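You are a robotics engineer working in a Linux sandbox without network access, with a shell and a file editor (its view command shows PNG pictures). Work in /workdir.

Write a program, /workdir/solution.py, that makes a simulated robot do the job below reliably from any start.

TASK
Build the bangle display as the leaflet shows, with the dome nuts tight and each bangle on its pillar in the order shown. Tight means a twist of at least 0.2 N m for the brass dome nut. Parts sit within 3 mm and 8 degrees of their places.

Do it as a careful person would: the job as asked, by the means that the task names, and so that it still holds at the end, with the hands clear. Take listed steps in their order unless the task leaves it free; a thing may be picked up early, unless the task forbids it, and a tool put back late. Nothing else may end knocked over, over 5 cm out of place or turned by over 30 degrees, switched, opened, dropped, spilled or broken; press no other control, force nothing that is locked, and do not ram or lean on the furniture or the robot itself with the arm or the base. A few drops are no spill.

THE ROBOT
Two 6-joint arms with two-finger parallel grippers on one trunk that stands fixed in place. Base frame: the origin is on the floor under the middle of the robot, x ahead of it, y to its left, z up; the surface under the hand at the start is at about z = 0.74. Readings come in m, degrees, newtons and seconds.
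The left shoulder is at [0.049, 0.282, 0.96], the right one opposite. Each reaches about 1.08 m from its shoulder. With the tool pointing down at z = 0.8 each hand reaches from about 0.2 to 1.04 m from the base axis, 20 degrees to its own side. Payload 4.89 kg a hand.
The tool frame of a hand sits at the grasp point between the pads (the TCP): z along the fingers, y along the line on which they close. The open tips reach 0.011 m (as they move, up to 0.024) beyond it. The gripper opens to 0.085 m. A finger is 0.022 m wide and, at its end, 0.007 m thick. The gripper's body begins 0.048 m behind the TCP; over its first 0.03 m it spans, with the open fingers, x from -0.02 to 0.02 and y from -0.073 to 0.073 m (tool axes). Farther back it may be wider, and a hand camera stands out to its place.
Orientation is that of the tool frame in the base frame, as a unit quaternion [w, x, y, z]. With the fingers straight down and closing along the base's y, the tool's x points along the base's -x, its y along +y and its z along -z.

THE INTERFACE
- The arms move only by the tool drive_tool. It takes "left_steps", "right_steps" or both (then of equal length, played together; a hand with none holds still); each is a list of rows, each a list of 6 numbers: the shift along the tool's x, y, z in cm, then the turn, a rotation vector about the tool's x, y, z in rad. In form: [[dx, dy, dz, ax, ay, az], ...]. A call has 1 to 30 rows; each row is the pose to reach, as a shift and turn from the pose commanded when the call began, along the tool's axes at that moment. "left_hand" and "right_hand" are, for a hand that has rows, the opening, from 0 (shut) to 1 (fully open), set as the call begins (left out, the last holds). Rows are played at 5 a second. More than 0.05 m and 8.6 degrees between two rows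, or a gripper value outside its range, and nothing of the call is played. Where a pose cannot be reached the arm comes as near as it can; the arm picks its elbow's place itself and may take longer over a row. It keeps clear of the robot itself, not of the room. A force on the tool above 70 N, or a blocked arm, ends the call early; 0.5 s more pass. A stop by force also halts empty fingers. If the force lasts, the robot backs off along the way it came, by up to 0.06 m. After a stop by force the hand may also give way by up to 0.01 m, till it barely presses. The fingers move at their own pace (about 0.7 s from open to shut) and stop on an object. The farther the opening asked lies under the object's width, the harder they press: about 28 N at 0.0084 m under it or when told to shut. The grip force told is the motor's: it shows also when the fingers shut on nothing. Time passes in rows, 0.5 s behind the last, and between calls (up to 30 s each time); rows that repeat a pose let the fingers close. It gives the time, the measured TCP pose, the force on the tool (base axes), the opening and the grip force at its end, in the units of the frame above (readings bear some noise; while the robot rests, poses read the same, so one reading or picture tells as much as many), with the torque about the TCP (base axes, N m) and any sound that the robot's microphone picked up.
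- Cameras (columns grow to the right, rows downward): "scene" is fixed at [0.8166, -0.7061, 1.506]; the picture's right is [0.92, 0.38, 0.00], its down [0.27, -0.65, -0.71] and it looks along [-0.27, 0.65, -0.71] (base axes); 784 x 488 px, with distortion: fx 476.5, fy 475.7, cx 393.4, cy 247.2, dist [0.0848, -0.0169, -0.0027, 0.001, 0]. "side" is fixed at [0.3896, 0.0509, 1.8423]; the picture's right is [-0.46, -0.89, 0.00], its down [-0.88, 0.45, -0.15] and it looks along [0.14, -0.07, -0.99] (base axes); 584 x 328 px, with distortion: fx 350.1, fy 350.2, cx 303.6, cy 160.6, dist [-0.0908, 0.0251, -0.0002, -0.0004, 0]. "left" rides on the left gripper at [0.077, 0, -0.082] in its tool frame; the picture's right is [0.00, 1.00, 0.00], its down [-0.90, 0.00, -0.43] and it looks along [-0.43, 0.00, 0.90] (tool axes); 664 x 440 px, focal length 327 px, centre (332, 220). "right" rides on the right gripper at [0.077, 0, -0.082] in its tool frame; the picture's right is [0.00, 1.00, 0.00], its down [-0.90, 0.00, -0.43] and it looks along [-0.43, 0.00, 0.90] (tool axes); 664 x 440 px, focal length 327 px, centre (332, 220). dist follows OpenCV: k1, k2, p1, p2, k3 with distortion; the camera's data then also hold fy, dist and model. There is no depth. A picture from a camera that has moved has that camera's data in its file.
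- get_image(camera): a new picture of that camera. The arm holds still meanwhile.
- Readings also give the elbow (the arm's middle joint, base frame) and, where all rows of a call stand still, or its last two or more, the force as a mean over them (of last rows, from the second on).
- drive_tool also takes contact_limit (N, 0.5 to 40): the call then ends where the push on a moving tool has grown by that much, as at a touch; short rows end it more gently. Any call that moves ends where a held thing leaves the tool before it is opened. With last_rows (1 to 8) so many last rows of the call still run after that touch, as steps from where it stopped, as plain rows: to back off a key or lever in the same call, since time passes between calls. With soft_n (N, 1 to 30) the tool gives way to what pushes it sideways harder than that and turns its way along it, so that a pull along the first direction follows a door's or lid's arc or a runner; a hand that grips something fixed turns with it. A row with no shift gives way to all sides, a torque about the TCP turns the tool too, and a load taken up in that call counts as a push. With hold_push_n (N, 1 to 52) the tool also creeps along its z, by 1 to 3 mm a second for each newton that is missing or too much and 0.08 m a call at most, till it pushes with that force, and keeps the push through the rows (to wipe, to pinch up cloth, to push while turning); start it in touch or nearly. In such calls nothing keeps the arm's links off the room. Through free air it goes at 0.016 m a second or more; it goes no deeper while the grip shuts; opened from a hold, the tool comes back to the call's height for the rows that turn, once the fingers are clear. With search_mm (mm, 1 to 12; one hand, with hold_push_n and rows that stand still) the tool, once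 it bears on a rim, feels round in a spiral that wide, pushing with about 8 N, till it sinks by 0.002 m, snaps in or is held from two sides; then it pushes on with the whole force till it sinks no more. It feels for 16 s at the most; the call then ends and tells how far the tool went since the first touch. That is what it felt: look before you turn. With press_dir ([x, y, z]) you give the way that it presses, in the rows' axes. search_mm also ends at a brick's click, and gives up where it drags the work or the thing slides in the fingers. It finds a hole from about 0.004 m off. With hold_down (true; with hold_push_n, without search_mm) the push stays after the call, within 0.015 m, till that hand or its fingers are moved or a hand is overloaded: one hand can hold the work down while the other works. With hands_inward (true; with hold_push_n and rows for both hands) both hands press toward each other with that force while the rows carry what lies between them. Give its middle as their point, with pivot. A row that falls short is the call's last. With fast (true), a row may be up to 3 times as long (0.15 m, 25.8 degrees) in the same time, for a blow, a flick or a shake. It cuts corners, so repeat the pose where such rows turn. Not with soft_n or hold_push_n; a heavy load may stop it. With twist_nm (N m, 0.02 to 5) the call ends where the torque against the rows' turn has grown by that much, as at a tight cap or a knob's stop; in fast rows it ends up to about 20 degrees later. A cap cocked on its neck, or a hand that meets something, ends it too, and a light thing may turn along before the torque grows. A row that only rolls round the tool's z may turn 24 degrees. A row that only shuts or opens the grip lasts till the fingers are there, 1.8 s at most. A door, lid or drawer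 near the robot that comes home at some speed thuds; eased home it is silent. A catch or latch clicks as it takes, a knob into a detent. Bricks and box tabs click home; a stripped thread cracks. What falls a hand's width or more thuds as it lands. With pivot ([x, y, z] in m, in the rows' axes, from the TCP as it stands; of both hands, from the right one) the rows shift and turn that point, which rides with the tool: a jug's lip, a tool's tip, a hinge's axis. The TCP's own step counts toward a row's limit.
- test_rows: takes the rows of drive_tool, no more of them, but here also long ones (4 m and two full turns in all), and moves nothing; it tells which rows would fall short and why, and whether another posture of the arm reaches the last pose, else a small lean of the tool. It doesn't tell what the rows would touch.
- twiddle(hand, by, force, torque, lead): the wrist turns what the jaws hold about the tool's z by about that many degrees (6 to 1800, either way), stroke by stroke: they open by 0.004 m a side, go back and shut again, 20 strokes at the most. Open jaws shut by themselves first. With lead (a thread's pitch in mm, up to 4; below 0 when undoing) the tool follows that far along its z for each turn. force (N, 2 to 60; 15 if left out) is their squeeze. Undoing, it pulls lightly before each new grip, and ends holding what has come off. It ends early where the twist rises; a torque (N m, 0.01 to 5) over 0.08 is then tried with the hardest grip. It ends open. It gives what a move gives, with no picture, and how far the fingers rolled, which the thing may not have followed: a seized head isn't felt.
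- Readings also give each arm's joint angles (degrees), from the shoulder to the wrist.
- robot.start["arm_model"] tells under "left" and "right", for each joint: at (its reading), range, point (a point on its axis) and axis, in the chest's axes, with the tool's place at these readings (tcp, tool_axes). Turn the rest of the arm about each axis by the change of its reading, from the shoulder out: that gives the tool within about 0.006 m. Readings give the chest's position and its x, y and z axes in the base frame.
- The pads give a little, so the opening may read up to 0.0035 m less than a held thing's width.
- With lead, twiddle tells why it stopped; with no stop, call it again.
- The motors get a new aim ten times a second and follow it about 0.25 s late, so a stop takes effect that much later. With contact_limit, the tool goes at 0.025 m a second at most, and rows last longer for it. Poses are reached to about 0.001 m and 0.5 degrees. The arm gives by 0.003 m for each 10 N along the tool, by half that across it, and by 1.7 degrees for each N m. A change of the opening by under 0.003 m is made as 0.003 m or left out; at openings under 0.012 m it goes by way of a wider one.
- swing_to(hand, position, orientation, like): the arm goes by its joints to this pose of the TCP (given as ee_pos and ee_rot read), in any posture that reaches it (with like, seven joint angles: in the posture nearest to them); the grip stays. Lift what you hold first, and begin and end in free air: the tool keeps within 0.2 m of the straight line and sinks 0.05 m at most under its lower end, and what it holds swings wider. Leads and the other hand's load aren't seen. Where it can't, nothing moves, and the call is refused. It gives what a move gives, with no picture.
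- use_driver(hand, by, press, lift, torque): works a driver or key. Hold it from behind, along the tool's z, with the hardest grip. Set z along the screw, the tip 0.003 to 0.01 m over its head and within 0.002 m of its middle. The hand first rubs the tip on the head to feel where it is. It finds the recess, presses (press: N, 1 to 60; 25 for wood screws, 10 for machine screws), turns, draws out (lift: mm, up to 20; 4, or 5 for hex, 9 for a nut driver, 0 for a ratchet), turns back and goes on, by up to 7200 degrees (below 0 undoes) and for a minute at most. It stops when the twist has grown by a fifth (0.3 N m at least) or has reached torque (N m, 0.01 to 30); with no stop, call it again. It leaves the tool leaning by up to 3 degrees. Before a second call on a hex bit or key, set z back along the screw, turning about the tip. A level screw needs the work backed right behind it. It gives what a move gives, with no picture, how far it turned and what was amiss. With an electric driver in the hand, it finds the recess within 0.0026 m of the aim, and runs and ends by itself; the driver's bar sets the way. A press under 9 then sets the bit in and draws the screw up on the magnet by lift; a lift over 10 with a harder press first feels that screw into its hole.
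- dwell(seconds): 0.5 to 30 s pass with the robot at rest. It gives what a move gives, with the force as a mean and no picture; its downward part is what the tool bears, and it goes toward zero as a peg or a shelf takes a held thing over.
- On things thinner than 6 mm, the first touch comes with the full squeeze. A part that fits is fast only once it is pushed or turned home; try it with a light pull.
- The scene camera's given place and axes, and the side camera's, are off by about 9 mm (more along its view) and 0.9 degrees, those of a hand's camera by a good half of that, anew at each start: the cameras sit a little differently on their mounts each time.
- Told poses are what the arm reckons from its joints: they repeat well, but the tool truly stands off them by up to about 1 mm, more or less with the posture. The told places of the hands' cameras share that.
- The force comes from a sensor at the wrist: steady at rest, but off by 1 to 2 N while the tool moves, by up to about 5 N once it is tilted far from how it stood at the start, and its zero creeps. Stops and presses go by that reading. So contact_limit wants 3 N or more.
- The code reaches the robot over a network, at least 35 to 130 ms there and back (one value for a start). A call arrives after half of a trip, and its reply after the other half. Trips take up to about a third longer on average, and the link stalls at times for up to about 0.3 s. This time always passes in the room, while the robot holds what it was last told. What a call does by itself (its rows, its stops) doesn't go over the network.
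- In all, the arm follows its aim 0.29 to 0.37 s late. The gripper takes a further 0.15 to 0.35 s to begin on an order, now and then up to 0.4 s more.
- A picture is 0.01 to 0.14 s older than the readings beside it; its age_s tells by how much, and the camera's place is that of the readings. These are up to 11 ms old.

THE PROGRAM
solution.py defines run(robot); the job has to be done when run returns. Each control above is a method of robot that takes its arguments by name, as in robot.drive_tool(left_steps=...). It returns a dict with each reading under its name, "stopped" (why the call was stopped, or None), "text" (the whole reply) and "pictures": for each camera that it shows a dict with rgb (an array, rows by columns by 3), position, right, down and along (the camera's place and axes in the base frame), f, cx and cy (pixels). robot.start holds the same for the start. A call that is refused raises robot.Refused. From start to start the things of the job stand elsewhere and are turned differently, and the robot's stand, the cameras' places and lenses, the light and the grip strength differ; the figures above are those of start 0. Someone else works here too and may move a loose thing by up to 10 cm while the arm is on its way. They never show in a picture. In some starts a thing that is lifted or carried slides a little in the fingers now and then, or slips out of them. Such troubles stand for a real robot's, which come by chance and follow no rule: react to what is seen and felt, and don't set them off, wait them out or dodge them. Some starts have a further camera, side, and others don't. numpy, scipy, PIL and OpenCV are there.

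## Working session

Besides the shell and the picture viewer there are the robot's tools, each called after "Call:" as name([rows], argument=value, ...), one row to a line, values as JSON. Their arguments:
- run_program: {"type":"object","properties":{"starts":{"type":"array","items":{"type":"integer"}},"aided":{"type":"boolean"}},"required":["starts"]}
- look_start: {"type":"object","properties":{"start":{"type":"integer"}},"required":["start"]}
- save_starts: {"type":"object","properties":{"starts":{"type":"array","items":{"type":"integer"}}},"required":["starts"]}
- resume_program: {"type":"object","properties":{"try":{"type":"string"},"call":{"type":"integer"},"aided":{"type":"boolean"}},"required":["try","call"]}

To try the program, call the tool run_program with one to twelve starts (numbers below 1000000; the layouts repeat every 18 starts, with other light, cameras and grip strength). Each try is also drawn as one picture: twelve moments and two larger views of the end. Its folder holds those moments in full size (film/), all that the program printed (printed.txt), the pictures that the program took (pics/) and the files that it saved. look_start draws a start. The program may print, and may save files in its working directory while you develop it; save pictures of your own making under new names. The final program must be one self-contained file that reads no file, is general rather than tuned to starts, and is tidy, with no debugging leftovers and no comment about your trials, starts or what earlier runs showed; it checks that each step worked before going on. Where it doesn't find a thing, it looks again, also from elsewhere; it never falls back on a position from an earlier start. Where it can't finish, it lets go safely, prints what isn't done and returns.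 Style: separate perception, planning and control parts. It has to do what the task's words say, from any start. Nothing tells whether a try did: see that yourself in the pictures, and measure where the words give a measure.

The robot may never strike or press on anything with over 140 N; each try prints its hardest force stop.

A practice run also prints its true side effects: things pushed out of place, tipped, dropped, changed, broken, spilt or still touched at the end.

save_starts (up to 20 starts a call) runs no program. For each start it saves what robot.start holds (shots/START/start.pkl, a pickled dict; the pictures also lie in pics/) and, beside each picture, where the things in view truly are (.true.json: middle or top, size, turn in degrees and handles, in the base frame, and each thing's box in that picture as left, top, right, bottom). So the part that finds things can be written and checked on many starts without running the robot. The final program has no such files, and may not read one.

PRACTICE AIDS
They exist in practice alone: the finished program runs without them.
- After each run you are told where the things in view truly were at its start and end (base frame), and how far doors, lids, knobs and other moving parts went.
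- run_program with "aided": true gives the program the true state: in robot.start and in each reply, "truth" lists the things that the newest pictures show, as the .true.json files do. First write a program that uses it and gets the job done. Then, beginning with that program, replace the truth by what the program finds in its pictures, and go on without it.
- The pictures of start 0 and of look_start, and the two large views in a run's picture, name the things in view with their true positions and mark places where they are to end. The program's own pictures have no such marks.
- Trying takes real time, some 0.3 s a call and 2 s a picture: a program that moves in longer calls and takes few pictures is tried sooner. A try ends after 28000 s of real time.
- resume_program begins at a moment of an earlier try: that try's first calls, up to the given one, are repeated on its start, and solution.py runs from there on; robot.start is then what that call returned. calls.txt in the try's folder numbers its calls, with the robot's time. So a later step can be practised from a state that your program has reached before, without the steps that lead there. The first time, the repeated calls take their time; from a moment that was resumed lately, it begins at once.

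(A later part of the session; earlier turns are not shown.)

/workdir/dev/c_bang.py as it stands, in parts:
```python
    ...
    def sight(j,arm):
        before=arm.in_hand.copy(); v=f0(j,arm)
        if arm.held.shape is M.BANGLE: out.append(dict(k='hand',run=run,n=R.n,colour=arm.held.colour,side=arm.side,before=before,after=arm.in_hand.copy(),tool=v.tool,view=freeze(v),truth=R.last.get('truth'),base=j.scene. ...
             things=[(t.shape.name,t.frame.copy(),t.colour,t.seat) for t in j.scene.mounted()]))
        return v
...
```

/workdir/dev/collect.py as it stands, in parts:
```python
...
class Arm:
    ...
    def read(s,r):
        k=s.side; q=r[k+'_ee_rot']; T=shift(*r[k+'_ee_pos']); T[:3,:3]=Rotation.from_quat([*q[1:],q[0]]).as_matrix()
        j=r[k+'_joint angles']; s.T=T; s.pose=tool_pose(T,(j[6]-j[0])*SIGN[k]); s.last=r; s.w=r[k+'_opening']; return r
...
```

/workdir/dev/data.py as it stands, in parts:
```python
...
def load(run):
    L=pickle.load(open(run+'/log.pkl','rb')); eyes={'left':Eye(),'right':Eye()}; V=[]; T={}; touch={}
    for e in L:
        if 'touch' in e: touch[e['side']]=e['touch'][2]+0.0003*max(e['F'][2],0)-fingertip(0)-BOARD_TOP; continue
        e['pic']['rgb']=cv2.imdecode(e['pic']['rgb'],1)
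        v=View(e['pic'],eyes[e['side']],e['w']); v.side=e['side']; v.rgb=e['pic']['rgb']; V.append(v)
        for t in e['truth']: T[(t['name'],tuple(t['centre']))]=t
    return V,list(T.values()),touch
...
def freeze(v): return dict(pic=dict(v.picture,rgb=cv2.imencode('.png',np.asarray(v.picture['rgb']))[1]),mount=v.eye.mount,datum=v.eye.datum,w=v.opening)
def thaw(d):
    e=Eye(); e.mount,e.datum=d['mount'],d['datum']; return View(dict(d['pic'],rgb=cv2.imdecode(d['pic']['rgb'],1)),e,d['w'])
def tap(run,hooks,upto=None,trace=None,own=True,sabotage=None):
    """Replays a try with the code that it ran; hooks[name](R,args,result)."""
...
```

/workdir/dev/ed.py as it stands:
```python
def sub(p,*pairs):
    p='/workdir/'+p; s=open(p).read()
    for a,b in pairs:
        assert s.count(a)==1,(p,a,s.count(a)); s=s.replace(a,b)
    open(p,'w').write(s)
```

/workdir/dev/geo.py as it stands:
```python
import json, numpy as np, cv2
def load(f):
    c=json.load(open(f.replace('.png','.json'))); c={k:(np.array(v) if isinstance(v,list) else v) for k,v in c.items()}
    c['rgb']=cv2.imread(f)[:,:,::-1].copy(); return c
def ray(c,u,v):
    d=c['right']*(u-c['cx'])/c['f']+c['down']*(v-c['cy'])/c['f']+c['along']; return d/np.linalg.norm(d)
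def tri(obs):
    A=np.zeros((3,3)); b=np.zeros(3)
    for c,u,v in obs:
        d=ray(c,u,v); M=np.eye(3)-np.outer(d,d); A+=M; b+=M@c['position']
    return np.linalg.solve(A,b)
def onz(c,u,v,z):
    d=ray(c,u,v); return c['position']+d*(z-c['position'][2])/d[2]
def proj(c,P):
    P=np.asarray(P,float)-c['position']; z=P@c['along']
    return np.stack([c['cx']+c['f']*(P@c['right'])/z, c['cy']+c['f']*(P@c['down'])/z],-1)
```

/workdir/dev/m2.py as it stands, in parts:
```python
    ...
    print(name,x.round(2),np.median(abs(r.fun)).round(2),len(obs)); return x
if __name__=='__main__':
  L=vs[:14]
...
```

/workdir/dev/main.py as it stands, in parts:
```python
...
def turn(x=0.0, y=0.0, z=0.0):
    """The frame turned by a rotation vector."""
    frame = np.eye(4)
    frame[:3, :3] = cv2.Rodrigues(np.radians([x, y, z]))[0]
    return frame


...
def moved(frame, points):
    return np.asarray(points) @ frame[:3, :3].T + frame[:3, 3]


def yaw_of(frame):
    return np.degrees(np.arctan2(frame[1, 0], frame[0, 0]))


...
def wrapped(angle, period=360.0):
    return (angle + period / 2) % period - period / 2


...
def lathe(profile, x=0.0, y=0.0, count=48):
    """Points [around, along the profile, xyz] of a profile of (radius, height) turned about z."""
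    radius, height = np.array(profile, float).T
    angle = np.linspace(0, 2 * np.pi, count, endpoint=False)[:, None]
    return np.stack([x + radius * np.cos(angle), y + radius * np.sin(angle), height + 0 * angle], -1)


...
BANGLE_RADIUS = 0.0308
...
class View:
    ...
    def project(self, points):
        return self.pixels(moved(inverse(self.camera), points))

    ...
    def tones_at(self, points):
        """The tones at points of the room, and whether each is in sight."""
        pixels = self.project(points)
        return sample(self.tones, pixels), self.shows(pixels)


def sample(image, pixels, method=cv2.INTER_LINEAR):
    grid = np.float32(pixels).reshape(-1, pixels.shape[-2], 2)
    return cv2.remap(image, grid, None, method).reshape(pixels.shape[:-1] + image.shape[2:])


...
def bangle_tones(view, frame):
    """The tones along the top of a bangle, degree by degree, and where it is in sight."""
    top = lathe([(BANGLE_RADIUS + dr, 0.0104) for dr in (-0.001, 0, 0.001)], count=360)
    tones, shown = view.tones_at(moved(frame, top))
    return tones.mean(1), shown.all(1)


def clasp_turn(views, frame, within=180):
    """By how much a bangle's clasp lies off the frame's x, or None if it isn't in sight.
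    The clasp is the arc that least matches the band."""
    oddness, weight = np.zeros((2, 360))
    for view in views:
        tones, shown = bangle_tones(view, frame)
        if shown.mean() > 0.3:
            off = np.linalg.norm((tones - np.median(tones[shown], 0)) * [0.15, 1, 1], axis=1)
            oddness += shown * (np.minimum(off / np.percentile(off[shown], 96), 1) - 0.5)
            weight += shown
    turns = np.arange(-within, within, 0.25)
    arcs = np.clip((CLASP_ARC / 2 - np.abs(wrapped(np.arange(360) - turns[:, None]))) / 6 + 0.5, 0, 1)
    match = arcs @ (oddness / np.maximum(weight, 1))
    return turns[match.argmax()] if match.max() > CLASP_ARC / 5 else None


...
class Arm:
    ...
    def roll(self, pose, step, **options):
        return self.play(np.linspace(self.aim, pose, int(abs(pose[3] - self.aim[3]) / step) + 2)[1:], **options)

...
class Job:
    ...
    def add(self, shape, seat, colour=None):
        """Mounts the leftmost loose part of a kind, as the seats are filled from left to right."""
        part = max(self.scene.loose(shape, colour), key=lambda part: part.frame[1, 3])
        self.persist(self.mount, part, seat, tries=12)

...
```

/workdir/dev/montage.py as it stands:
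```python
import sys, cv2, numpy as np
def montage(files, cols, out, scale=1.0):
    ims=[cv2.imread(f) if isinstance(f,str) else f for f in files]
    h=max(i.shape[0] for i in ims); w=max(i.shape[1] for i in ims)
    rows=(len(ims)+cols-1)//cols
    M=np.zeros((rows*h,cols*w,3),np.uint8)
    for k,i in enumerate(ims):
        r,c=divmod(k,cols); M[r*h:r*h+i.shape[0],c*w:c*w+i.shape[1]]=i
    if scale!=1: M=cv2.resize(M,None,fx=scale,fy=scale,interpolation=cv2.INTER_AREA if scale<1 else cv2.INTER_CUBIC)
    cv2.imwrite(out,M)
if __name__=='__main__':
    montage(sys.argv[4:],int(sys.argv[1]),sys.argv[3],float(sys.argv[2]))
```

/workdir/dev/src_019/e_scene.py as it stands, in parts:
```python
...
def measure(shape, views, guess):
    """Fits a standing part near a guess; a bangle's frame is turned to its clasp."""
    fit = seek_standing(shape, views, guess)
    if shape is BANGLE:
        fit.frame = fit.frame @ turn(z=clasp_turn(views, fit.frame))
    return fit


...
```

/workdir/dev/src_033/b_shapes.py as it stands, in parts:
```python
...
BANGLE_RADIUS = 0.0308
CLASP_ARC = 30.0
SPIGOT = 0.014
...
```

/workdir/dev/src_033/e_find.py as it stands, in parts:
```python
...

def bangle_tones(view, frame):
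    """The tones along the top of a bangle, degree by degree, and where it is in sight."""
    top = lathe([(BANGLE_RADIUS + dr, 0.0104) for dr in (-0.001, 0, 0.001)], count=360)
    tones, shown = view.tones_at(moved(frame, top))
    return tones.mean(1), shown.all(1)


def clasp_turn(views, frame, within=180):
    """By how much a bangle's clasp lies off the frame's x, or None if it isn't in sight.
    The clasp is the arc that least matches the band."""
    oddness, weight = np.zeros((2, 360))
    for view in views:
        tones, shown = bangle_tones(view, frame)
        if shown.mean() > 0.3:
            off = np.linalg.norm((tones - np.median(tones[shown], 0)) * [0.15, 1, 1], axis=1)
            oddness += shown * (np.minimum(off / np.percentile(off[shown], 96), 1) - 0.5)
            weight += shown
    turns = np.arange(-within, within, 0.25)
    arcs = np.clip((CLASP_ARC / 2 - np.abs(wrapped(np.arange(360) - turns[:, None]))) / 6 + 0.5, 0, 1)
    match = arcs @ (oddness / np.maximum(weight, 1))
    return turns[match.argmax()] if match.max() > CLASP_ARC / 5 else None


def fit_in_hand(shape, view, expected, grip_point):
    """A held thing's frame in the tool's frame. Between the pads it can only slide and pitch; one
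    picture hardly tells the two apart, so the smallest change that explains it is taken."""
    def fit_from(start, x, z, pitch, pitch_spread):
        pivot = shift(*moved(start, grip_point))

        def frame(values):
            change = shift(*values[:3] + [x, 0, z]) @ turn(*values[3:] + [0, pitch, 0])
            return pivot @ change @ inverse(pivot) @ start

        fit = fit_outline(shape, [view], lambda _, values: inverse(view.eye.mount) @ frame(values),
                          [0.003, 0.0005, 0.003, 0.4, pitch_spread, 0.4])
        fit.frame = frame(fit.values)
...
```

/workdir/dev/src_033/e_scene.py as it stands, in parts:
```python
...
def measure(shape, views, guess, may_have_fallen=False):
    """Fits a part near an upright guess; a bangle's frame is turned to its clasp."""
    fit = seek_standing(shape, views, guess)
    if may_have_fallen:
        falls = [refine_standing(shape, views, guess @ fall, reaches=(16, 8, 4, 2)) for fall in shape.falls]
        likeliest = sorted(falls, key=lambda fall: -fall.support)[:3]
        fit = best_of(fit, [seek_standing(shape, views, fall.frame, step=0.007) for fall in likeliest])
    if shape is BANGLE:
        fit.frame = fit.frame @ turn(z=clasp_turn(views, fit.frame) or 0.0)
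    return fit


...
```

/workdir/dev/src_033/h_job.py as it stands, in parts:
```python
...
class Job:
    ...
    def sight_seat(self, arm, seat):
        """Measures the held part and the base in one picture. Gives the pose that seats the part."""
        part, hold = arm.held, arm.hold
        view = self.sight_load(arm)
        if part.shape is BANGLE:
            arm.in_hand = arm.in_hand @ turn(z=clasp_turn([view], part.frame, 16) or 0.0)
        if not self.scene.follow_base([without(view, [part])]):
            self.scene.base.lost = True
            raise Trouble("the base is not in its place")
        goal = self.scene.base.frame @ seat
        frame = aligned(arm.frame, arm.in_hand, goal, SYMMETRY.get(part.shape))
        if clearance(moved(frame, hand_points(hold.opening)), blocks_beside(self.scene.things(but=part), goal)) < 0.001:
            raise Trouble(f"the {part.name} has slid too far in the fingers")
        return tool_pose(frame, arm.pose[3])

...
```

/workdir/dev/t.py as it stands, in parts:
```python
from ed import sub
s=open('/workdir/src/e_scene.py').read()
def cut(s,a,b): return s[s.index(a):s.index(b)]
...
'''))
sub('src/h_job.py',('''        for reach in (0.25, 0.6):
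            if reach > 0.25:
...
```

View /tmp/v.png

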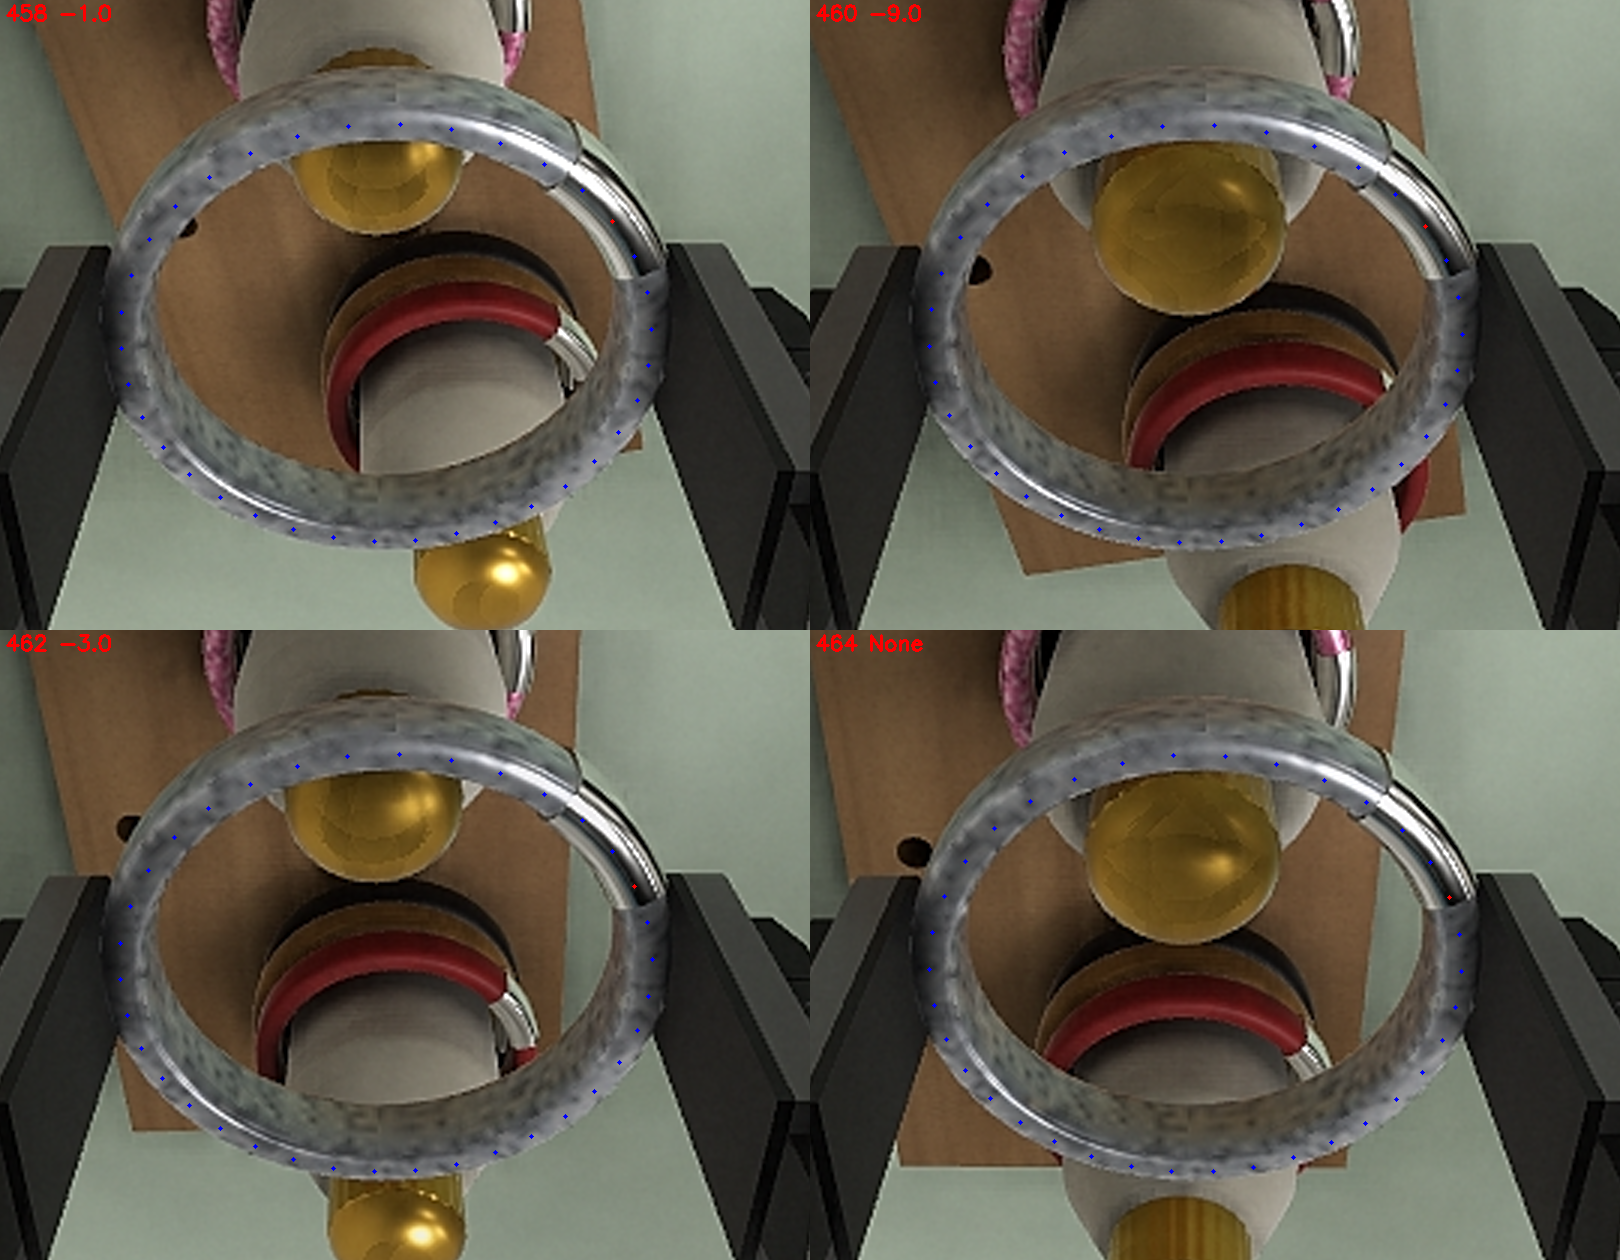

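```bash
cd /workdir/dev && nproc && free -g | head -2 && df -h /workdir | tail -1 && cat > t_cl_collect.py <<'E'
from data import *
import sys,multiprocessing as mp,contextlib
def one(run):
    got=[]
    def h(R,a,r):
        views,F=a[0],a[1]
        if len(views)!=1: return
        T=[t for t in R.truth if 'bangle' in t['name']]
        if not T: return
        c=moved(F,[0,0,0.0055]); t=min(T,key=lambda t:np.linalg.norm(np.array(t['centre'])-c))
        if np.linalg.norm(np.array(t['centre'])-c)>0.008: return
        got.append(dict(run=run,n=R.n,v=freeze(views[0]),F=F.copy(),hand=len(a)>2,r=r,name=t['name'].split()[0],yaw=t['yaw']))
    try:
        with contextlib.redirect_stdout(io.StringIO()): tap(run,{'clasp_turn':h})
    except Exception as e: print(run,repr(e)[:100])
    return got
if __name__=='__main__':
    runs=[os.path.basename(r) for p in sys.argv[2:] for r in sorted(glob.glob(f'/workdir/runs/{p}*')) if os.path.exists(r+'/log.pkl')]
    with mp.Pool(4) as P: D=sum(P.map(one,runs,1),[])
    pickle.dump(D,open(sys.argv[1],'wb')); print(len(runs),len(D))
E
OMP_NUM_THREADS=1 timeout 570 python3 t_cl_collect.py clasp.pkl 029 031 034
```

```text
2
               total        used        free      shared  buff/cache   available
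Mem:               3           0           3           0           0           3
/dev/vda        252G  9.8G   72G  12% /
30 964
```

```bash
cd /workdir/dev && cat > t_cl_eval.py <<'E'
from data import *
D=pickle.load(open('clasp.pkl','rb'))
import collections
E=collections.defaultdict(list)
for d in D:
    true=wrapped(d['yaw']-yaw_of(d['F']))
    E[d['name'],d['hand']].append(np.nan if d['r'] is None else wrapped(d['r']-true))
for k in sorted(E):
    e=np.array(E[k]); print(k,len(e),'none',np.isnan(e).sum(),'mean %.1f sd %.1f max %.1f'%(np.nanmean(e),np.nanstd(e),np.nanmax(np.abs(e))))
# what the first in-hand look really had to correct
last={}
out=[]
for d in D:
    k=d['run'],d['name']
    if d['hand'] and last.get(k)==False: out.append(wrapped(d['yaw']-yaw_of(d['F'])))
    last[k]=d['hand']
print(np.round(np.sort(out),1))
E
python3 t_cl_eval.py
```

```text
('black', False) 48 none 0 mean -0.0 sd 0.7 max 1.0
('black', True) 58 none 0 mean -0.0 sd 0.6 max 1.5
('blue', False) 48 none 0 mean 0.0 sd 0.2 max 1.0
('blue', True) 56 none 0 mean 0.0 sd 0.7 max 1.5
('brown', False) 52 none 0 mean -0.1 sd 0.5 max 1.0
('brown', True) 59 none 0 mean -0.1 sd 0.8 max 1.9
('green', False) 58 none 0 mean 0.1 sd 0.4 max 1.0
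('green', True) 57 none 0 mean -0.1 sd 0.6 max 1.4
('pink', False) 46 none 0 mean 0.2 sd 0.6 max 1.0
('pink', True) 58 none 0 mean 0.2 sd 0.6 max 1.4
('purple', False) 45 none 0 mean 0.0 sd 0.1 max 1.0
('purple', True) 57 none 0 mean -0.0 sd 0.6 max 1.5
('red', False) 53 none 0 mean 0.1 sd 0.3 max 1.0
('red', True) 57 none 0 mean 0.1 sd 0.6 max 1.6
('silver', False) 47 none 0 mean 0.1 sd 0.6 max 1.0
('silver', True) 60 none 4 mean 0.1 sd 2.5 max 13.2
('tan', False) 46 none 0 mean 0.0 sd 0.5 max 1.0
('tan', True) 59 none 0 mean -0.1 sd 0.6 max 1.5
[-7.4 -5.3 -4.7 -4.  -4.  -3.7 -3.7 -3.6 -1.5 -1.5 -1.5 -1.5 -1.4 -1.2 -1.1 -1.1 -1.  -1.  -1.  -1.  -0.9 -0.8 -0.8 -0.8 -0.8 -0.7 -0.7 -0.7 -0.7 -0.7 -0.7 -0.6 -0.6 -0.6 -0.6 -0.6 -0.6 -0.6 -0.6
 -0.6 -0.6 -0.6 -0.6 -0.6 -0.6 -0.5 -0.5 -0.5 -0.5 -0.5 -0.5 -0.5 -0.5 -0.5 -0.5 -0.5 -0.5 -0.5 -0.5 -0.5 -0.5 -0.5 -0.4 -0.4 -0.4 -0.4 -0.4 -0.4 -0.4 -0.4 -0.4 -0.4 -0.4 -0.4 -0.4 -0.4 -0.4 -0.4
 -0.4 -0.4 -0.4 -0.3 -0.3 -0.3 -0.3 -0.3 -0.3 -0.3 -0.3 -0.3 -0.3 -0.3 -0.3 -0.3 -0.3 -0.3 -0.3 -0.2 -0.2 -0.2 -0.2 -0.2 -0.2 -0.2 -0.2 -0.2 -0.2 -0.2 -0.2 -0.2 -0.2 -0.2 -0.2 -0.2 -0.1 -0.1 -0.1
 -0.1 -0.1 -0.1 -0.1 -0.1 -0.1 -0.1 -0.1 -0.1 -0.1 -0.1 -0.1 -0.1 -0.1 -0.1 -0.1 -0.1 -0.1 -0.  -0.  -0.  -0.  -0.  -0.  -0.  -0.  -0.  -0.  -0.  -0.  -0.   0.   0.   0.   0.   0.   0.   0.   0.
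  0.1  0.1  0.1  0.1  0.1  0.1  0.1  0.1  0.1  0.1  0.1  0.1  0.1  0.1  0.1  0.1  0.1  0.1  0.2  0.2  0.2  0.2  0.2  0.2  0.3  0.3  0.3  0.3  0.3  0.3  0.3  0.3  0.3  0.4  0.4  0.4  0.4  0.4  0.4
  0.4  0.4  0.4  0.5  0.5  0.5  0.5  0.5  0.5  0.5  0.5  0.5  0.5  0.5  0.6  0.6  0.6  0.6  0.6  0.6  0.6  0.6  0.6  0.6  0.6  0.6  0.7  0.7  0.7  0.7  0.8  0.8  0.8  0.8  0.8  0.8  0.8  0.9  0.9
  1.   1.   1.1  1.2  1.3  1.3  1.3  2.6  2.9  3.5  3.5  3.7  3.7  3.8  3.9  4.8  5.1 10.2]
```

```bash
cd /workdir/dev && cat > t_cl_show.py <<'E'
from data import *
import sys
D=pickle.load(open('clasp.pkl','rb'))
ims=[];seen=set()
for d in D:
    if d['name']!='silver' or not d['hand']: continue
    true=wrapped(d['yaw']-yaw_of(d['F']))
    err=np.nan if d['r'] is None else wrapped(d['r']-true)
    if (d['run'] in seen) and abs(err)<2: continue
    seen.add(d['run'])
    v=thaw(d['v']); F=d['F']@turn(z=true-45)
    prof=[(BANGLE_RADIUS+0.0032*c,0.0055+0.0055*s) for c,s in map(heading,np.arange(20,161,4))]
    P=moved(F,lathe(prof,count=1080)[:270])
    im=sample(v.image,v.project(P),cv2.INTER_CUBIC).transpose(1,0,2)
    im=np.clip(im*1.2,0,255).astype(np.uint8)[...,::-1].copy()
    im=np.vstack([im,np.zeros((12,270,3),np.uint8)]); im[-12:,90]=255; im[-12:,180]=255
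    cv2.putText(im,f"{d['run'][9:]} {err:.0f}",(0,46),0,0.35,(0,255,255),1)
    ims.append(im)
montage(ims,4,'/tmp/v.png',1.4)
E
python3 t_cl_show.py
```

```text
(no output)
```

View /tmp/v.png

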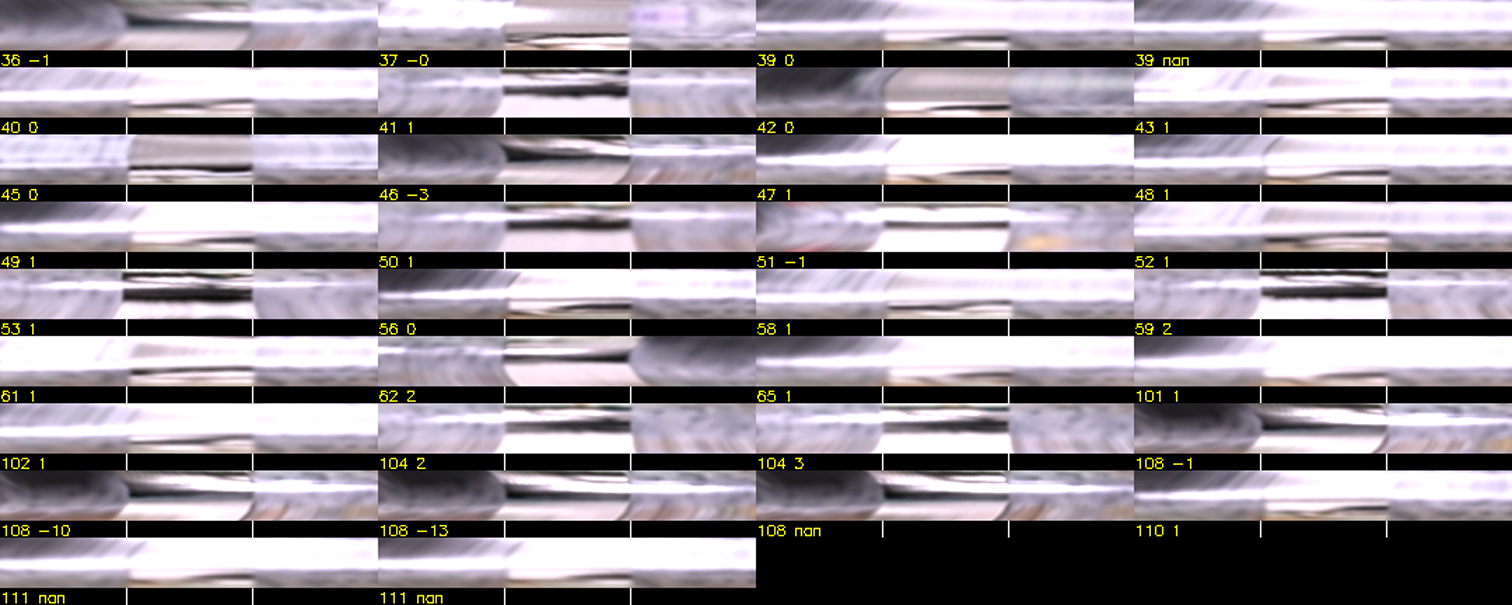

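```bash
cd /workdir/dev && cat > t_cl_try.py <<'E'
from data import *
import collections
D=pickle.load(open('clasp.pkl','rb'))
PH=np.arange(30,151,15)
prof=[(BANGLE_RADIUS+0.0032*c,0.0055+0.0055*s) for c,s in map(heading,PH)]
S=[]
for d in D:
    v=thaw(d['v']); true=wrapped(d['yaw']-yaw_of(d['F']))
    t,sh=v.tones_at(moved(d['F'],lathe(prof,count=360)))
    t0,sh0=bangle_tones(v,d['F'])
    S.append(dict(name=d['name'],hand=d['hand'],true=true,t=t,sh=sh,t0=t0,sh0=sh0,run=d['run'],n=d['n']))
pickle.dump(S,open('clasp_s.pkl','wb'))
E
python3 t_cl_try.py; cat > t_cl_try2.py <<'E'
from data import *
import collections
S=pickle.load(open('clasp_s.pkl','rb'))
turns=np.arange(360)
def odd(s,lw=0.15):
    tones,shown=s['t0'],s['sh0']
    off=np.linalg.norm((tones-np.median(tones[shown],0))*[lw,1,1],axis=1)
    o=shown*(np.minimum(off/np.percentile(off[shown],96),1)-0.5)
    arcs=np.clip((15-np.abs(wrapped(np.arange(360)-turns[:,None])))/6+0.5,0,1)
    return arcs@o/15
def ends(s,w=4,lw=0.3,mode='geo',ks=slice(None),g=1):
    t,sh=s['t'][:,ks],s['sh'][:,ks]
    a=sum(np.roll(t,-k,0)-np.roll(t,k,0) for k in range(g,w+1))/(w+1-g)
    ok=np.roll(sh,w,0)&np.roll(sh,-w,0)&sh
    st=(np.linalg.norm(a*[lw,1,1],axis=2)*ok).sum(1)/np.maximum(ok.sum(1),1)
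    p,q=np.roll(st,15),np.roll(st,-15)
    r=np.sqrt(p*q) if mode=='geo' else (p+q)/2
    return r/r.max()
def ev(f,tag,only=None):
    E=collections.defaultdict(list)
    for s in S:
        if only and s['name']!=only: continue
        m=f(s); e=wrapped(turns[m.argmax()]-s['true'])
        far=np.abs(wrapped(turns-s['true']))>5
        E[s['name']=='silver',s['hand']].append((e,m[~far].max()-m[far].max()))
    print(tag,' | '.join('%s%s sd %.1f max %.0f mg %.2f %.2f'%('S' if k[0] else 'o','H' if k[1] else 'T',np.std(np.array(E[k])[:,0]),np.abs(np.array(E[k])[:,0]).max(),np.min(np.array(E[k])[:,1]),np.percentile(np.array(E[k])[:,1],10)) for k in sorted(E)))
if __name__=='__main__':
  ev(odd,'odd')
  ev(lambda s:odd(s,0),'odd0')
  for w in (3,5):
    for lw in (0.15,0.3,1):
        for mode in ('geo','sum'):
            ev(lambda s:ends(s,w,lw,mode),f'{w} {lw} {mode}')
  for lw in (0.15,0.3,1):
    for k in (0.3,0.6): ev(lambda s:ends(s,4,lw)+k*odd(s),f'mix {lw} {k}')
E
python3 t_cl_try2.py
```

```text
odd oT sd 0.4 max 1 mg 0.09 0.16 | oH sd 0.7 max 2 mg 0.07 0.11 | ST sd 0.6 max 1 mg 0.10 0.14 | SH sd 60.4 max 162 mg -0.59 -0.20
odd0 oT sd 0.4 max 1 mg 0.09 0.16 | oH sd 0.6 max 2 mg 0.07 0.11 | ST sd 0.6 max 1 mg 0.12 0.14 | SH sd 0.9 max 3 mg 0.01 0.06
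3 0.15 geo oT sd 0.4 max 1 mg 0.41 0.49 | oH sd 0.7 max 2 mg 0.22 0.42 | ST sd 0.2 max 1 mg 0.37 0.42 | SH sd 0.7 max 2 mg 0.06 0.19
3 0.15 sum oT sd 0.5 max 2 mg 0.22 0.31 | oH sd 0.7 max 2 mg 0.09 0.28 | ST sd 0.2 max 1 mg 0.25 0.29 | SH sd 0.7 max 2 mg 0.06 0.16
3 0.3 geo oT sd 0.4 max 1 mg 0.41 0.49 | oH sd 0.8 max 2 mg 0.27 0.43 | ST sd 0.3 max 1 mg 0.27 0.38 | SH sd 0.9 max 2 mg 0.09 0.22
3 0.3 sum oT sd 0.4 max 1 mg 0.27 0.33 | oH sd 0.7 max 2 mg 0.15 0.30 | ST sd 0.3 max 1 mg 0.22 0.27 | SH sd 0.9 max 2 mg 0.06 0.18
3 1 geo oT sd 0.4 max 1 mg 0.41 0.52 | oH sd 0.8 max 2 mg 0.30 0.42 | ST sd 0.6 max 1 mg 0.08 0.29 | SH sd 5.3 max 29 mg -0.06 0.13
3 1 sum oT sd 0.4 max 1 mg 0.28 0.36 | oH sd 0.8 max 2 mg 0.19 0.29 | ST sd 0.5 max 1 mg 0.07 0.21 | SH sd 5.3 max 29 mg -0.03 0.13
5 0.15 geo oT sd 0.4 max 1 mg 0.39 0.49 | oH sd 0.7 max 2 mg 0.23 0.43 | ST sd 0.2 max 1 mg 0.43 0.48 | SH sd 0.7 max 2 mg 0.02 0.20
5 0.15 sum oT sd 0.4 max 1 mg 0.28 0.34 | oH sd 0.7 max 2 mg 0.13 0.32 | ST sd 0.2 max 1 mg 0.27 0.31 | SH sd 20.6 max 161 mg -0.01 0.17
5 0.3 geo oT sd 0.4 max 1 mg 0.39 0.50 | oH sd 0.8 max 2 mg 0.29 0.46 | ST sd 0.3 max 1 mg 0.29 0.41 | SH sd 0.9 max 2 mg 0.11 0.24
5 0.3 sum oT sd 0.4 max 1 mg 0.28 0.35 | oH sd 0.7 max 2 mg 0.13 0.33 | ST sd 0.3 max 1 mg 0.23 0.30 | SH sd 1.0 max 2 mg 0.06 0.16
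5 1 geo oT sd 0.4 max 1 mg 0.39 0.52 | oH sd 0.8 max 3 mg 0.15 0.46 | ST sd 0.4 max 1 mg 0.09 0.32 | SH sd 1.1 max 3 mg 0.01 0.16
5 1 sum oT sd 0.4 max 1 mg 0.27 0.37 | oH sd 0.8 max 3 mg 0.19 0.32 | ST sd 0.4 max 1 mg 0.08 0.24 | SH sd 1.2 max 3 mg 0.01 0.15
mix 0.15 0.3 oT sd 0.4 max 1 mg 0.59 0.78 | oH sd 0.8 max 2 mg 0.47 0.74 | ST sd 0.2 max 1 mg 0.76 0.80 | SH sd 0.7 max 2 mg 0.18 0.37
mix 0.15 0.6 oT sd 0.4 max 1 mg 0.63 0.83 | oH sd 0.8 max 2 mg 0.51 0.81 | ST sd 0.2 max 1 mg 0.80 0.84 | SH sd 0.7 max 2 mg 0.13 0.36
mix 0.3 0.3 oT sd 0.4 max 1 mg 0.64 0.80 | oH sd 0.8 max 2 mg 0.46 0.73 | ST sd 0.3 max 1 mg 0.71 0.77 | SH sd 0.9 max 2 mg 0.24 0.40
mix 0.3 0.6 oT sd 0.4 max 1 mg 0.68 0.85 | oH sd 0.8 max 2 mg 0.49 0.80 | ST sd 0.3 max 1 mg 0.81 0.84 | SH sd 0.9 max 2 mg 0.09 0.42
mix 1 0.3 oT sd 0.4 max 1 mg 0.74 0.83 | oH sd 0.8 max 2 mg 0.39 0.69 | ST sd 0.5 max 1 mg 0.50 0.69 | SH sd 1.0 max 2 mg 0.23 0.36
mix 1 0.6 oT sd 0.4 max 1 mg 0.79 0.87 | oH sd 0.8 max 2 mg 0.43 0.76 | ST sd 0.5 max 1 mg 0.75 0.82 | SH sd 1.0 max 2 mg 0.08 0.41
```

```bash
cd /workdir/dev && python3 - <<'E'
import ed
s=open('/workdir/src/e_find.py').read()
a=s.index('def bangle_tones'); b=s.index('def fit_in_hand')
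new='''def bangle_tones(view, frame):
    """The tones [degree, outside to inside] of a bangle's upper side, and where it is in sight."""
    upper_side = [(BANGLE_RADIUS + 0.0032 * c, 0.0055 + 0.0055 * s) for c, s in map(heading, range(30, 151, 15))]
    return view.tones_at(moved(frame, lathe(upper_side, count=360)))


def crest(tones, shown):
    """The tones along the very top of a bangle, and where it is in sight."""
    return tones[:, 3:6].mean(1), shown[:, 3:6].all(1)


def clasp_match(tones, shown):
    """Degree by degree, how well the middle of a clasp would fit there: its hue is not the band's,
    and at both of its ends the look changes at once, which shade and gleam don't bring about."""
    top, in_sight = crest(tones, shown)
    off = np.linalg.norm(top[:, 1:] - np.median(top[in_sight, 1:], 0), axis=1)
    oddness = in_sight * (np.minimum(off / np.percentile(off[in_sight], 96), 1) - 0.5)
    arcs = np.abs(wrapped(np.arange(360) - np.arange(360)[:, None])) <= CLASP_ARC // 2
    steps = sum(np.roll(tones, -k, 0) - np.roll(tones, k, 0) for k in range(1, 5)) * [0.25, 1, 1]
    shown = shown & np.roll(shown, 4, 0) & np.roll(shown, -4, 0)
    change = np.sum(np.linalg.norm(steps, axis=2) * shown, 1) / np.maximum(shown.sum(1), 1)
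    ends = np.sqrt(np.roll(change, CLASP_ARC // 2) * np.roll(change, -CLASP_ARC // 2))
    return arcs @ oddness / CLASP_ARC + 0.5 * ends / max(ends.max(), 1e-6)


def clasp_turn(views, frame, within=180):
    """By how much a bangle's clasp lies off the frame's x, or 0 if none shows within that angle."""
    sights = [bangle_tones(view, frame) for view in views]
    matches = [clasp_match(*sight) for sight in sights if crest(*sight)[1].mean() > 0.3]
    turns = np.arange(-within, within)
    match = np.mean(matches or np.zeros((1, 360)), 0)[turns]
    return float(turns[match.argmax()]) if match.max() > 0.35 else 0.0


'''
open('/workdir/src/e_find.py','w').write(s[:a]+new+s[b:])
ed.sub('src/b_shapes.py',('CLASP_ARC = 30.0','CLASP_ARC = 30'))
ed.sub('src/e_scene.py',('turn(z=clasp_turn(views, fit.frame) or 0.0)','turn(z=clasp_turn(views, fit.frame))'))
ed.sub('src/h_job.py',('clasp_turn([view], part.frame, 16) or 0.0)','clasp_turn([view], part.frame, 25))'))
E
cat > t_cl_try3.py <<'E'
from data import *
import collections
S=pickle.load(open('clasp_s.pkl','rb'))
E=collections.defaultdict(list)
for s in S:
    m=clasp_match(s['t'],s['sh']); d=np.abs(wrapped(np.arange(360)-s['true']))
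    E[s['name'],s['hand']].append((wrapped(m.argmax()-s['true']),m[d<=4].max(),m[d>6].max(),m[d>20].max()))
for k in sorted(E):
    e=np.array(E[k]); print(k,len(e),'mean %.1f sd %.1f max %.1f  peak min %.2f p10 %.2f  margin6 %.2f  far max %.2f'%(e[:,0].mean(),e[:,0].std(),abs(e[:,0]).max(),e[:,1].min(),np.percentile(e[:,1],10),(e[:,1]-e[:,2]).min(),e[:,3].max()))
E
python3 t_cl_try3.py
```

```text
('black', False) 48 mean -0.0 sd 0.4 max 1.0  peak min 0.91 p10 0.93  margin6 0.47  far max -0.02
('black', True) 58 mean 0.1 sd 0.6 max 1.5  peak min 0.87 p10 0.89  margin6 0.32  far max 0.20
('blue', False) 48 mean 0.0 sd 0.2 max 1.0  peak min 0.96 p10 0.97  margin6 0.57  far max -0.03
('blue', True) 56 mean -0.1 sd 0.6 max 1.6  peak min 0.91 p10 0.95  margin6 0.48  far max 0.25
('brown', False) 52 mean -0.0 sd 0.5 max 1.0  peak min 0.97 p10 0.98  margin6 0.58  far max 0.07
('brown', True) 59 mean -0.1 sd 0.8 max 1.8  peak min 0.89 p10 0.94  margin6 0.25  far max 0.69
('green', False) 58 mean 0.2 sd 0.4 max 1.0  peak min 0.96 p10 0.97  margin6 0.53  far max 0.02
('green', True) 57 mean 0.1 sd 0.6 max 1.2  peak min 0.89 p10 0.94  margin6 0.43  far max 0.25
('pink', False) 46 mean 0.2 sd 0.5 max 1.0  peak min 0.94 p10 0.95  margin6 0.54  far max 0.07
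('pink', True) 58 mean 0.1 sd 0.7 max 1.7  peak min 0.86 p10 0.91  margin6 0.47  far max 0.43
('purple', False) 45 mean 0.0 sd 0.0 max 0.0  peak min 0.93 p10 0.94  margin6 0.58  far max -0.09
('purple', True) 57 mean -0.1 sd 0.6 max 1.6  peak min 0.89 p10 0.92  margin6 0.50  far max 0.18
('red', False) 53 mean 0.1 sd 0.3 max 1.0  peak min 0.97 p10 0.98  margin6 0.57  far max -0.00
('red', True) 57 mean 0.1 sd 0.9 max 1.7  peak min 0.83 p10 0.93  margin6 0.50  far max 0.26
('silver', False) 47 mean 0.0 sd 0.2 max 1.0  peak min 0.91 p10 0.92  margin6 0.49  far max 0.09
('silver', True) 60 mean -9.9 sd 34.4 max 168.6  peak min 0.40 p10 0.69  margin6 -0.35  far max 0.75
('tan', False) 46 mean 0.0 sd 0.5 max 1.0  peak min 0.96 p10 0.97  margin6 0.57  far max -0.03
('tan', True) 59 mean -0.2 sd 0.7 max 2.2  peak min 0.89 p10 0.94  margin6 0.46  far max 0.22
```

```bash
cd /workdir/dev && cat > t_cl_try4.py <<'E'
from data import *
import matplotlib; 
E
cat > t_cl_try4.py <<'E'
from data import *
S=pickle.load(open('clasp_s.pkl','rb'))
ims=[]
for s in S:
    if s['name']!='silver' or not s['hand']: continue
    m=clasp_match(s['t'],s['sh']); d=np.abs(wrapped(np.arange(360)-s['true']))
    if m[d<=4].max()-m[d>6].max()<0.2:
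        print(s['run'],s['n'],round(m[d<=4].max(),2),round(m[d>6].max(),2),wrapped(np.where(d>6,m,-9).argmax()-s['true']))
        t=np.roll(s['t'],180-int(round(s['true'])),0); sh=np.roll(s['sh'],180-int(round(s['true'])),0)
        g=t[...,0]; rgb=np.exp(np.dstack([g+t[...,2]*3,g,g+t[...,1]*3]))*170*sh[...,None]
        im=cv2.resize(np.clip(rgb,0,255).astype(np.uint8).transpose(1,0,2),None,fx=4,fy=6,interpolation=cv2.INTER_NEAREST)
        ims.append(np.vstack([im,im[:8]*0]))
cv2.imwrite('/tmp/v.png',np.vstack(ims))
E
python3 t_cl_try4.py
```

```text
029_start36 455 0.58 0.65 -102.62500626131708
029_start46 454 0.49 0.66 -105.7437975392088
034_start108 458 0.56 0.59 -105.0957088493368
034_start108 460 0.66 0.52 -150.13590435342496
034_start108 462 0.4 0.75 -125.21442003702919
034_start111 467 0.52 0.62 -168.5946716243164
034_start111 469 0.8 0.65 -170.55191322364476
```

View /tmp/v.png

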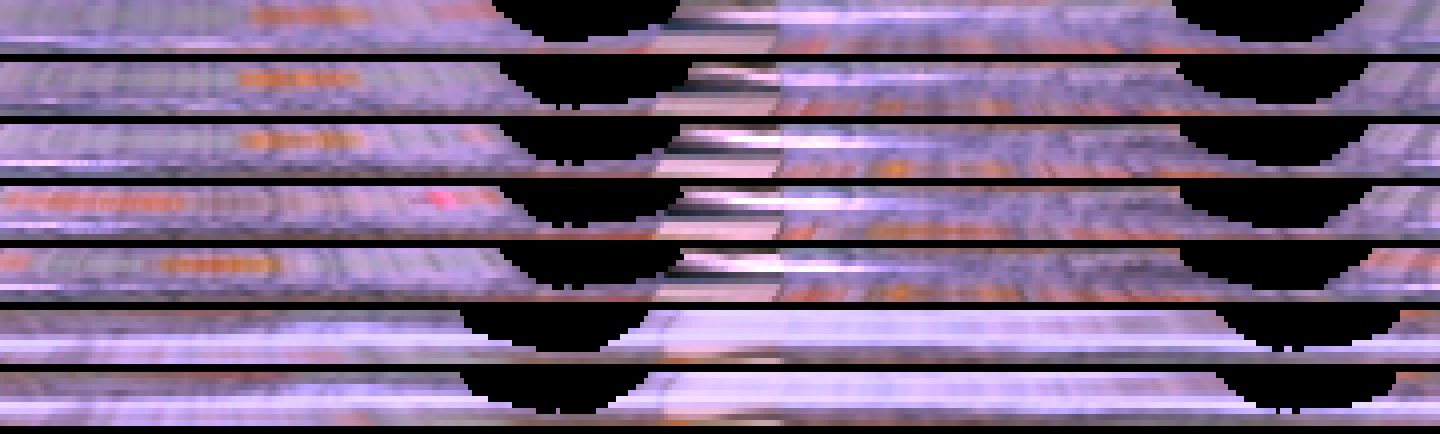

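```bash
cd /workdir/dev && cat > t_cl_try5.py <<'E'
from data import *
import collections
S=pickle.load(open('clasp_s.pkl','rb'))
E=collections.defaultdict(list)
for s in S:
    if not s['hand']: continue
    m=clasp_match(s['t'],s['sh']); d=np.abs(wrapped(np.arange(360)-s['true']))
    w=d<40
    E[s['name']].append((wrapped(np.where(w,m,-9).argmax()-s['true']),m[d<=4].max(),m[(d>6)&w].max()))
for k in sorted(E):
    e=np.array(E[k]); print(k,len(e),'mean %.1f sd %.1f max %.1f  peak min %.2f  margin6'%(e[:,0].mean(),e[:,0].std(),abs(e[:,0]).max(),e[:,1].min()),np.sort(e[:,1]-e[:,2])[:8])
E
python3 t_cl_try5.py
```

```text
black 58 mean 0.1 sd 0.6 max 1.5  peak min 0.87  margin6 [0.32 0.36 0.49 0.49 0.49 0.5  0.5  0.5 ]
blue 56 mean -0.1 sd 0.6 max 1.6  peak min 0.91  margin6 [0.48 0.49 0.5  0.51 0.54 0.54 0.55 0.56]
brown 59 mean -0.1 sd 0.8 max 1.8  peak min 0.89  margin6 [0.25 0.32 0.45 0.46 0.48 0.49 0.49 0.49]
green 57 mean 0.1 sd 0.6 max 1.2  peak min 0.89  margin6 [0.43 0.43 0.45 0.46 0.46 0.46 0.46 0.46]
pink 58 mean 0.1 sd 0.7 max 1.7  peak min 0.86  margin6 [0.47 0.48 0.48 0.49 0.49 0.49 0.5  0.5 ]
purple 57 mean -0.1 sd 0.6 max 1.6  peak min 0.89  margin6 [0.5  0.5  0.5  0.5  0.5  0.51 0.53 0.53]
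red 57 mean 0.1 sd 0.9 max 1.7  peak min 0.83  margin6 [0.5  0.5  0.51 0.51 0.51 0.51 0.51 0.51]
silver 60 mean 0.1 sd 0.8 max 1.7  peak min 0.40  margin6 [0.06 0.15 0.2  0.23 0.23 0.23 0.27 0.29]
tan 59 mean -0.2 sd 0.7 max 2.2  peak min 0.89  margin6 [0.46 0.48 0.48 0.49 0.51 0.51 0.51 0.52]
```

```bash
cd /workdir/dev && cat > t_cl_try6.py <<'E'
from data import *
import collections
S=pickle.load(open('clasp_s.pkl','rb'))
ARC=np.abs(wrapped(np.arange(360) - np.arange(360)[:, None])) <= 15
def match(tones,shown,lw,we,lines,w,mode):
    if mode=='crest':
        top, in_sight = crest(tones, shown)
        off = np.linalg.norm(top[:, 1:] - np.median(top[in_sight, 1:], 0), axis=1)
    else:
        t=np.where(shown[...,None],tones,np.nan)[:,lines,1:]
        o=np.linalg.norm(t-np.nanmedian(t,(0,1)),axis=2)
        in_sight=shown[:,lines].any(1); off=np.zeros(360); off[in_sight]=np.nanmedian(o[in_sight],1) if mode=='med' else np.nanmean(o[in_sight],1)
    oddness = in_sight * (np.minimum(off / np.percentile(off[in_sight], 96), 1) - 0.5)
    steps = sum(np.roll(tones, -k, 0) - np.roll(tones, k, 0) for k in range(1, w+1)) * [lw, 1, 1]
    shown = shown & np.roll(shown, w, 0) & np.roll(shown, -w, 0)
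    change = np.sum(np.linalg.norm(steps, axis=2) * shown, 1) / np.maximum(shown.sum(1), 1)
    ends = np.sqrt(np.roll(change, 15) * np.roll(change, -15))
    return (1-we)*2*ARC @ oddness / 30 + we * ends / max(ends.max(), 1e-6)
def ev(*a):
    E=collections.defaultdict(list)
    for s in S:
        if s['name'] not in('silver','brown'): continue
        m=match(s['t'],s['sh'],*a); d=np.abs(wrapped(np.arange(360)-s['true'])); w=d<(40 if s['hand'] else 999)
        E[s['name'][0],s['hand']].append((wrapped(np.where(w,m,-9).argmax()-s['true']),m[d<=4].max(),m[(d>6)&w].max(),m[d>6].max()))
    print(a[:2],a[3:],' | '.join('%s%d max %.1f pk %.2f mg %.2f %.2f gl %.2f'%(*k,abs(e[:,0]).max(),e[:,1].min(),*np.sort(e[:,1]-e[:,2])[[0,3]],(e[:,1]-e[:,3]).min()) for k in sorted(E) if k!=('b',False) for e in [np.array(E[k])]))
for mode in ('crest','med','mean'):
  for lw in (0.25,0.45):
    for we in (0.5,0.7): ev(lw,we,slice(None),4,mode)
E
python3 t_cl_try6.py 2>&1 | grep -v -i warn
```

```text
(0.25, 0.5) (4, 'crest') b1 max 1.8 pk 0.89 mg 0.25 0.46 gl 0.25 | s0 max 1.0 pk 0.91 mg 0.49 0.51 gl 0.49 | s1 max 1.7 pk 0.40 mg 0.06 0.23 gl -0.35
(0.25, 0.7) (4, 'crest') b1 max 1.8 pk 0.94 mg 0.37 0.51 gl 0.37 | s0 max 1.0 pk 0.94 mg 0.60 0.62 gl 0.60 | s1 max 1.7 pk 0.64 mg 0.16 0.26 gl -0.08
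(0.45, 0.5) (4, 'crest') b1 max 1.8 pk 0.89 mg 0.28 0.45 gl 0.28 | s0 max 1.0 pk 0.91 mg 0.48 0.50 gl 0.48 | s1 max 1.8 pk 0.40 mg 0.04 0.19 gl -0.28
(0.45, 0.7) (4, 'crest') b1 max 1.8 pk 0.94 mg 0.41 0.55 gl 0.41 | s0 max 1.0 pk 0.94 mg 0.58 0.60 gl 0.58 | s1 max 1.8 pk 0.64 mg 0.14 0.25 gl 0.02
(0.25, 0.5) (4, 'med') b1 max 1.8 pk 0.97 mg 0.46 0.50 gl 0.46 | s0 max 1.0 pk 0.81 mg 0.34 0.46 gl 0.34 | s1 max 39.7 pk 0.15 mg -0.50 -0.38 gl -0.50
(0.25, 0.7) (4, 'med') b1 max 1.8 pk 0.98 mg 0.57 0.64 gl 0.57 | s0 max 1.0 pk 0.89 mg 0.44 0.59 gl 0.44 | s1 max 39.6 pk 0.49 mg -0.21 -0.08 gl -0.21
(0.45, 0.5) (4, 'med') b1 max 1.8 pk 0.97 mg 0.45 0.50 gl 0.45 | s0 max 1.0 pk 0.81 mg 0.32 0.46 gl 0.32 | s1 max 39.6 pk 0.15 mg -0.47 -0.37 gl -0.47
(0.45, 0.7) (4, 'med') b1 max 1.8 pk 0.98 mg 0.56 0.63 gl 0.56 | s0 max 1.0 pk 0.89 mg 0.40 0.56 gl 0.40 | s1 max 39.6 pk 0.49 mg -0.17 -0.08 gl -0.17
(0.25, 0.5) (4, 'mean') b1 max 1.8 pk 0.96 mg 0.46 0.50 gl 0.42 | s0 max 1.0 pk 0.92 mg 0.45 0.46 gl 0.45 | s1 max 39.6 pk 0.52 mg -0.23 -0.14 gl -0.23
(0.25, 0.7) (4, 'mean') b1 max 1.8 pk 0.97 mg 0.57 0.62 gl 0.43 | s0 max 1.0 pk 0.95 mg 0.57 0.58 gl 0.57 | s1 max 31.1 pk 0.71 mg -0.06 0.05 gl -0.06
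(0.45, 0.5) (4, 'mean') b1 max 1.8 pk 0.96 mg 0.45 0.50 gl 0.45 | s0 max 1.0 pk 0.92 mg 0.44 0.45 gl 0.44 | s1 max 39.6 pk 0.52 mg -0.20 -0.14 gl -0.20
(0.45, 0.7) (4, 'mean') b1 max 1.8 pk 0.97 mg 0.56 0.62 gl 0.55 | s0 max 1.0 pk 0.95 mg 0.52 0.54 gl 0.52 | s1 max 38.6 pk 0.71 mg -0.02 0.03 gl -0.02
```

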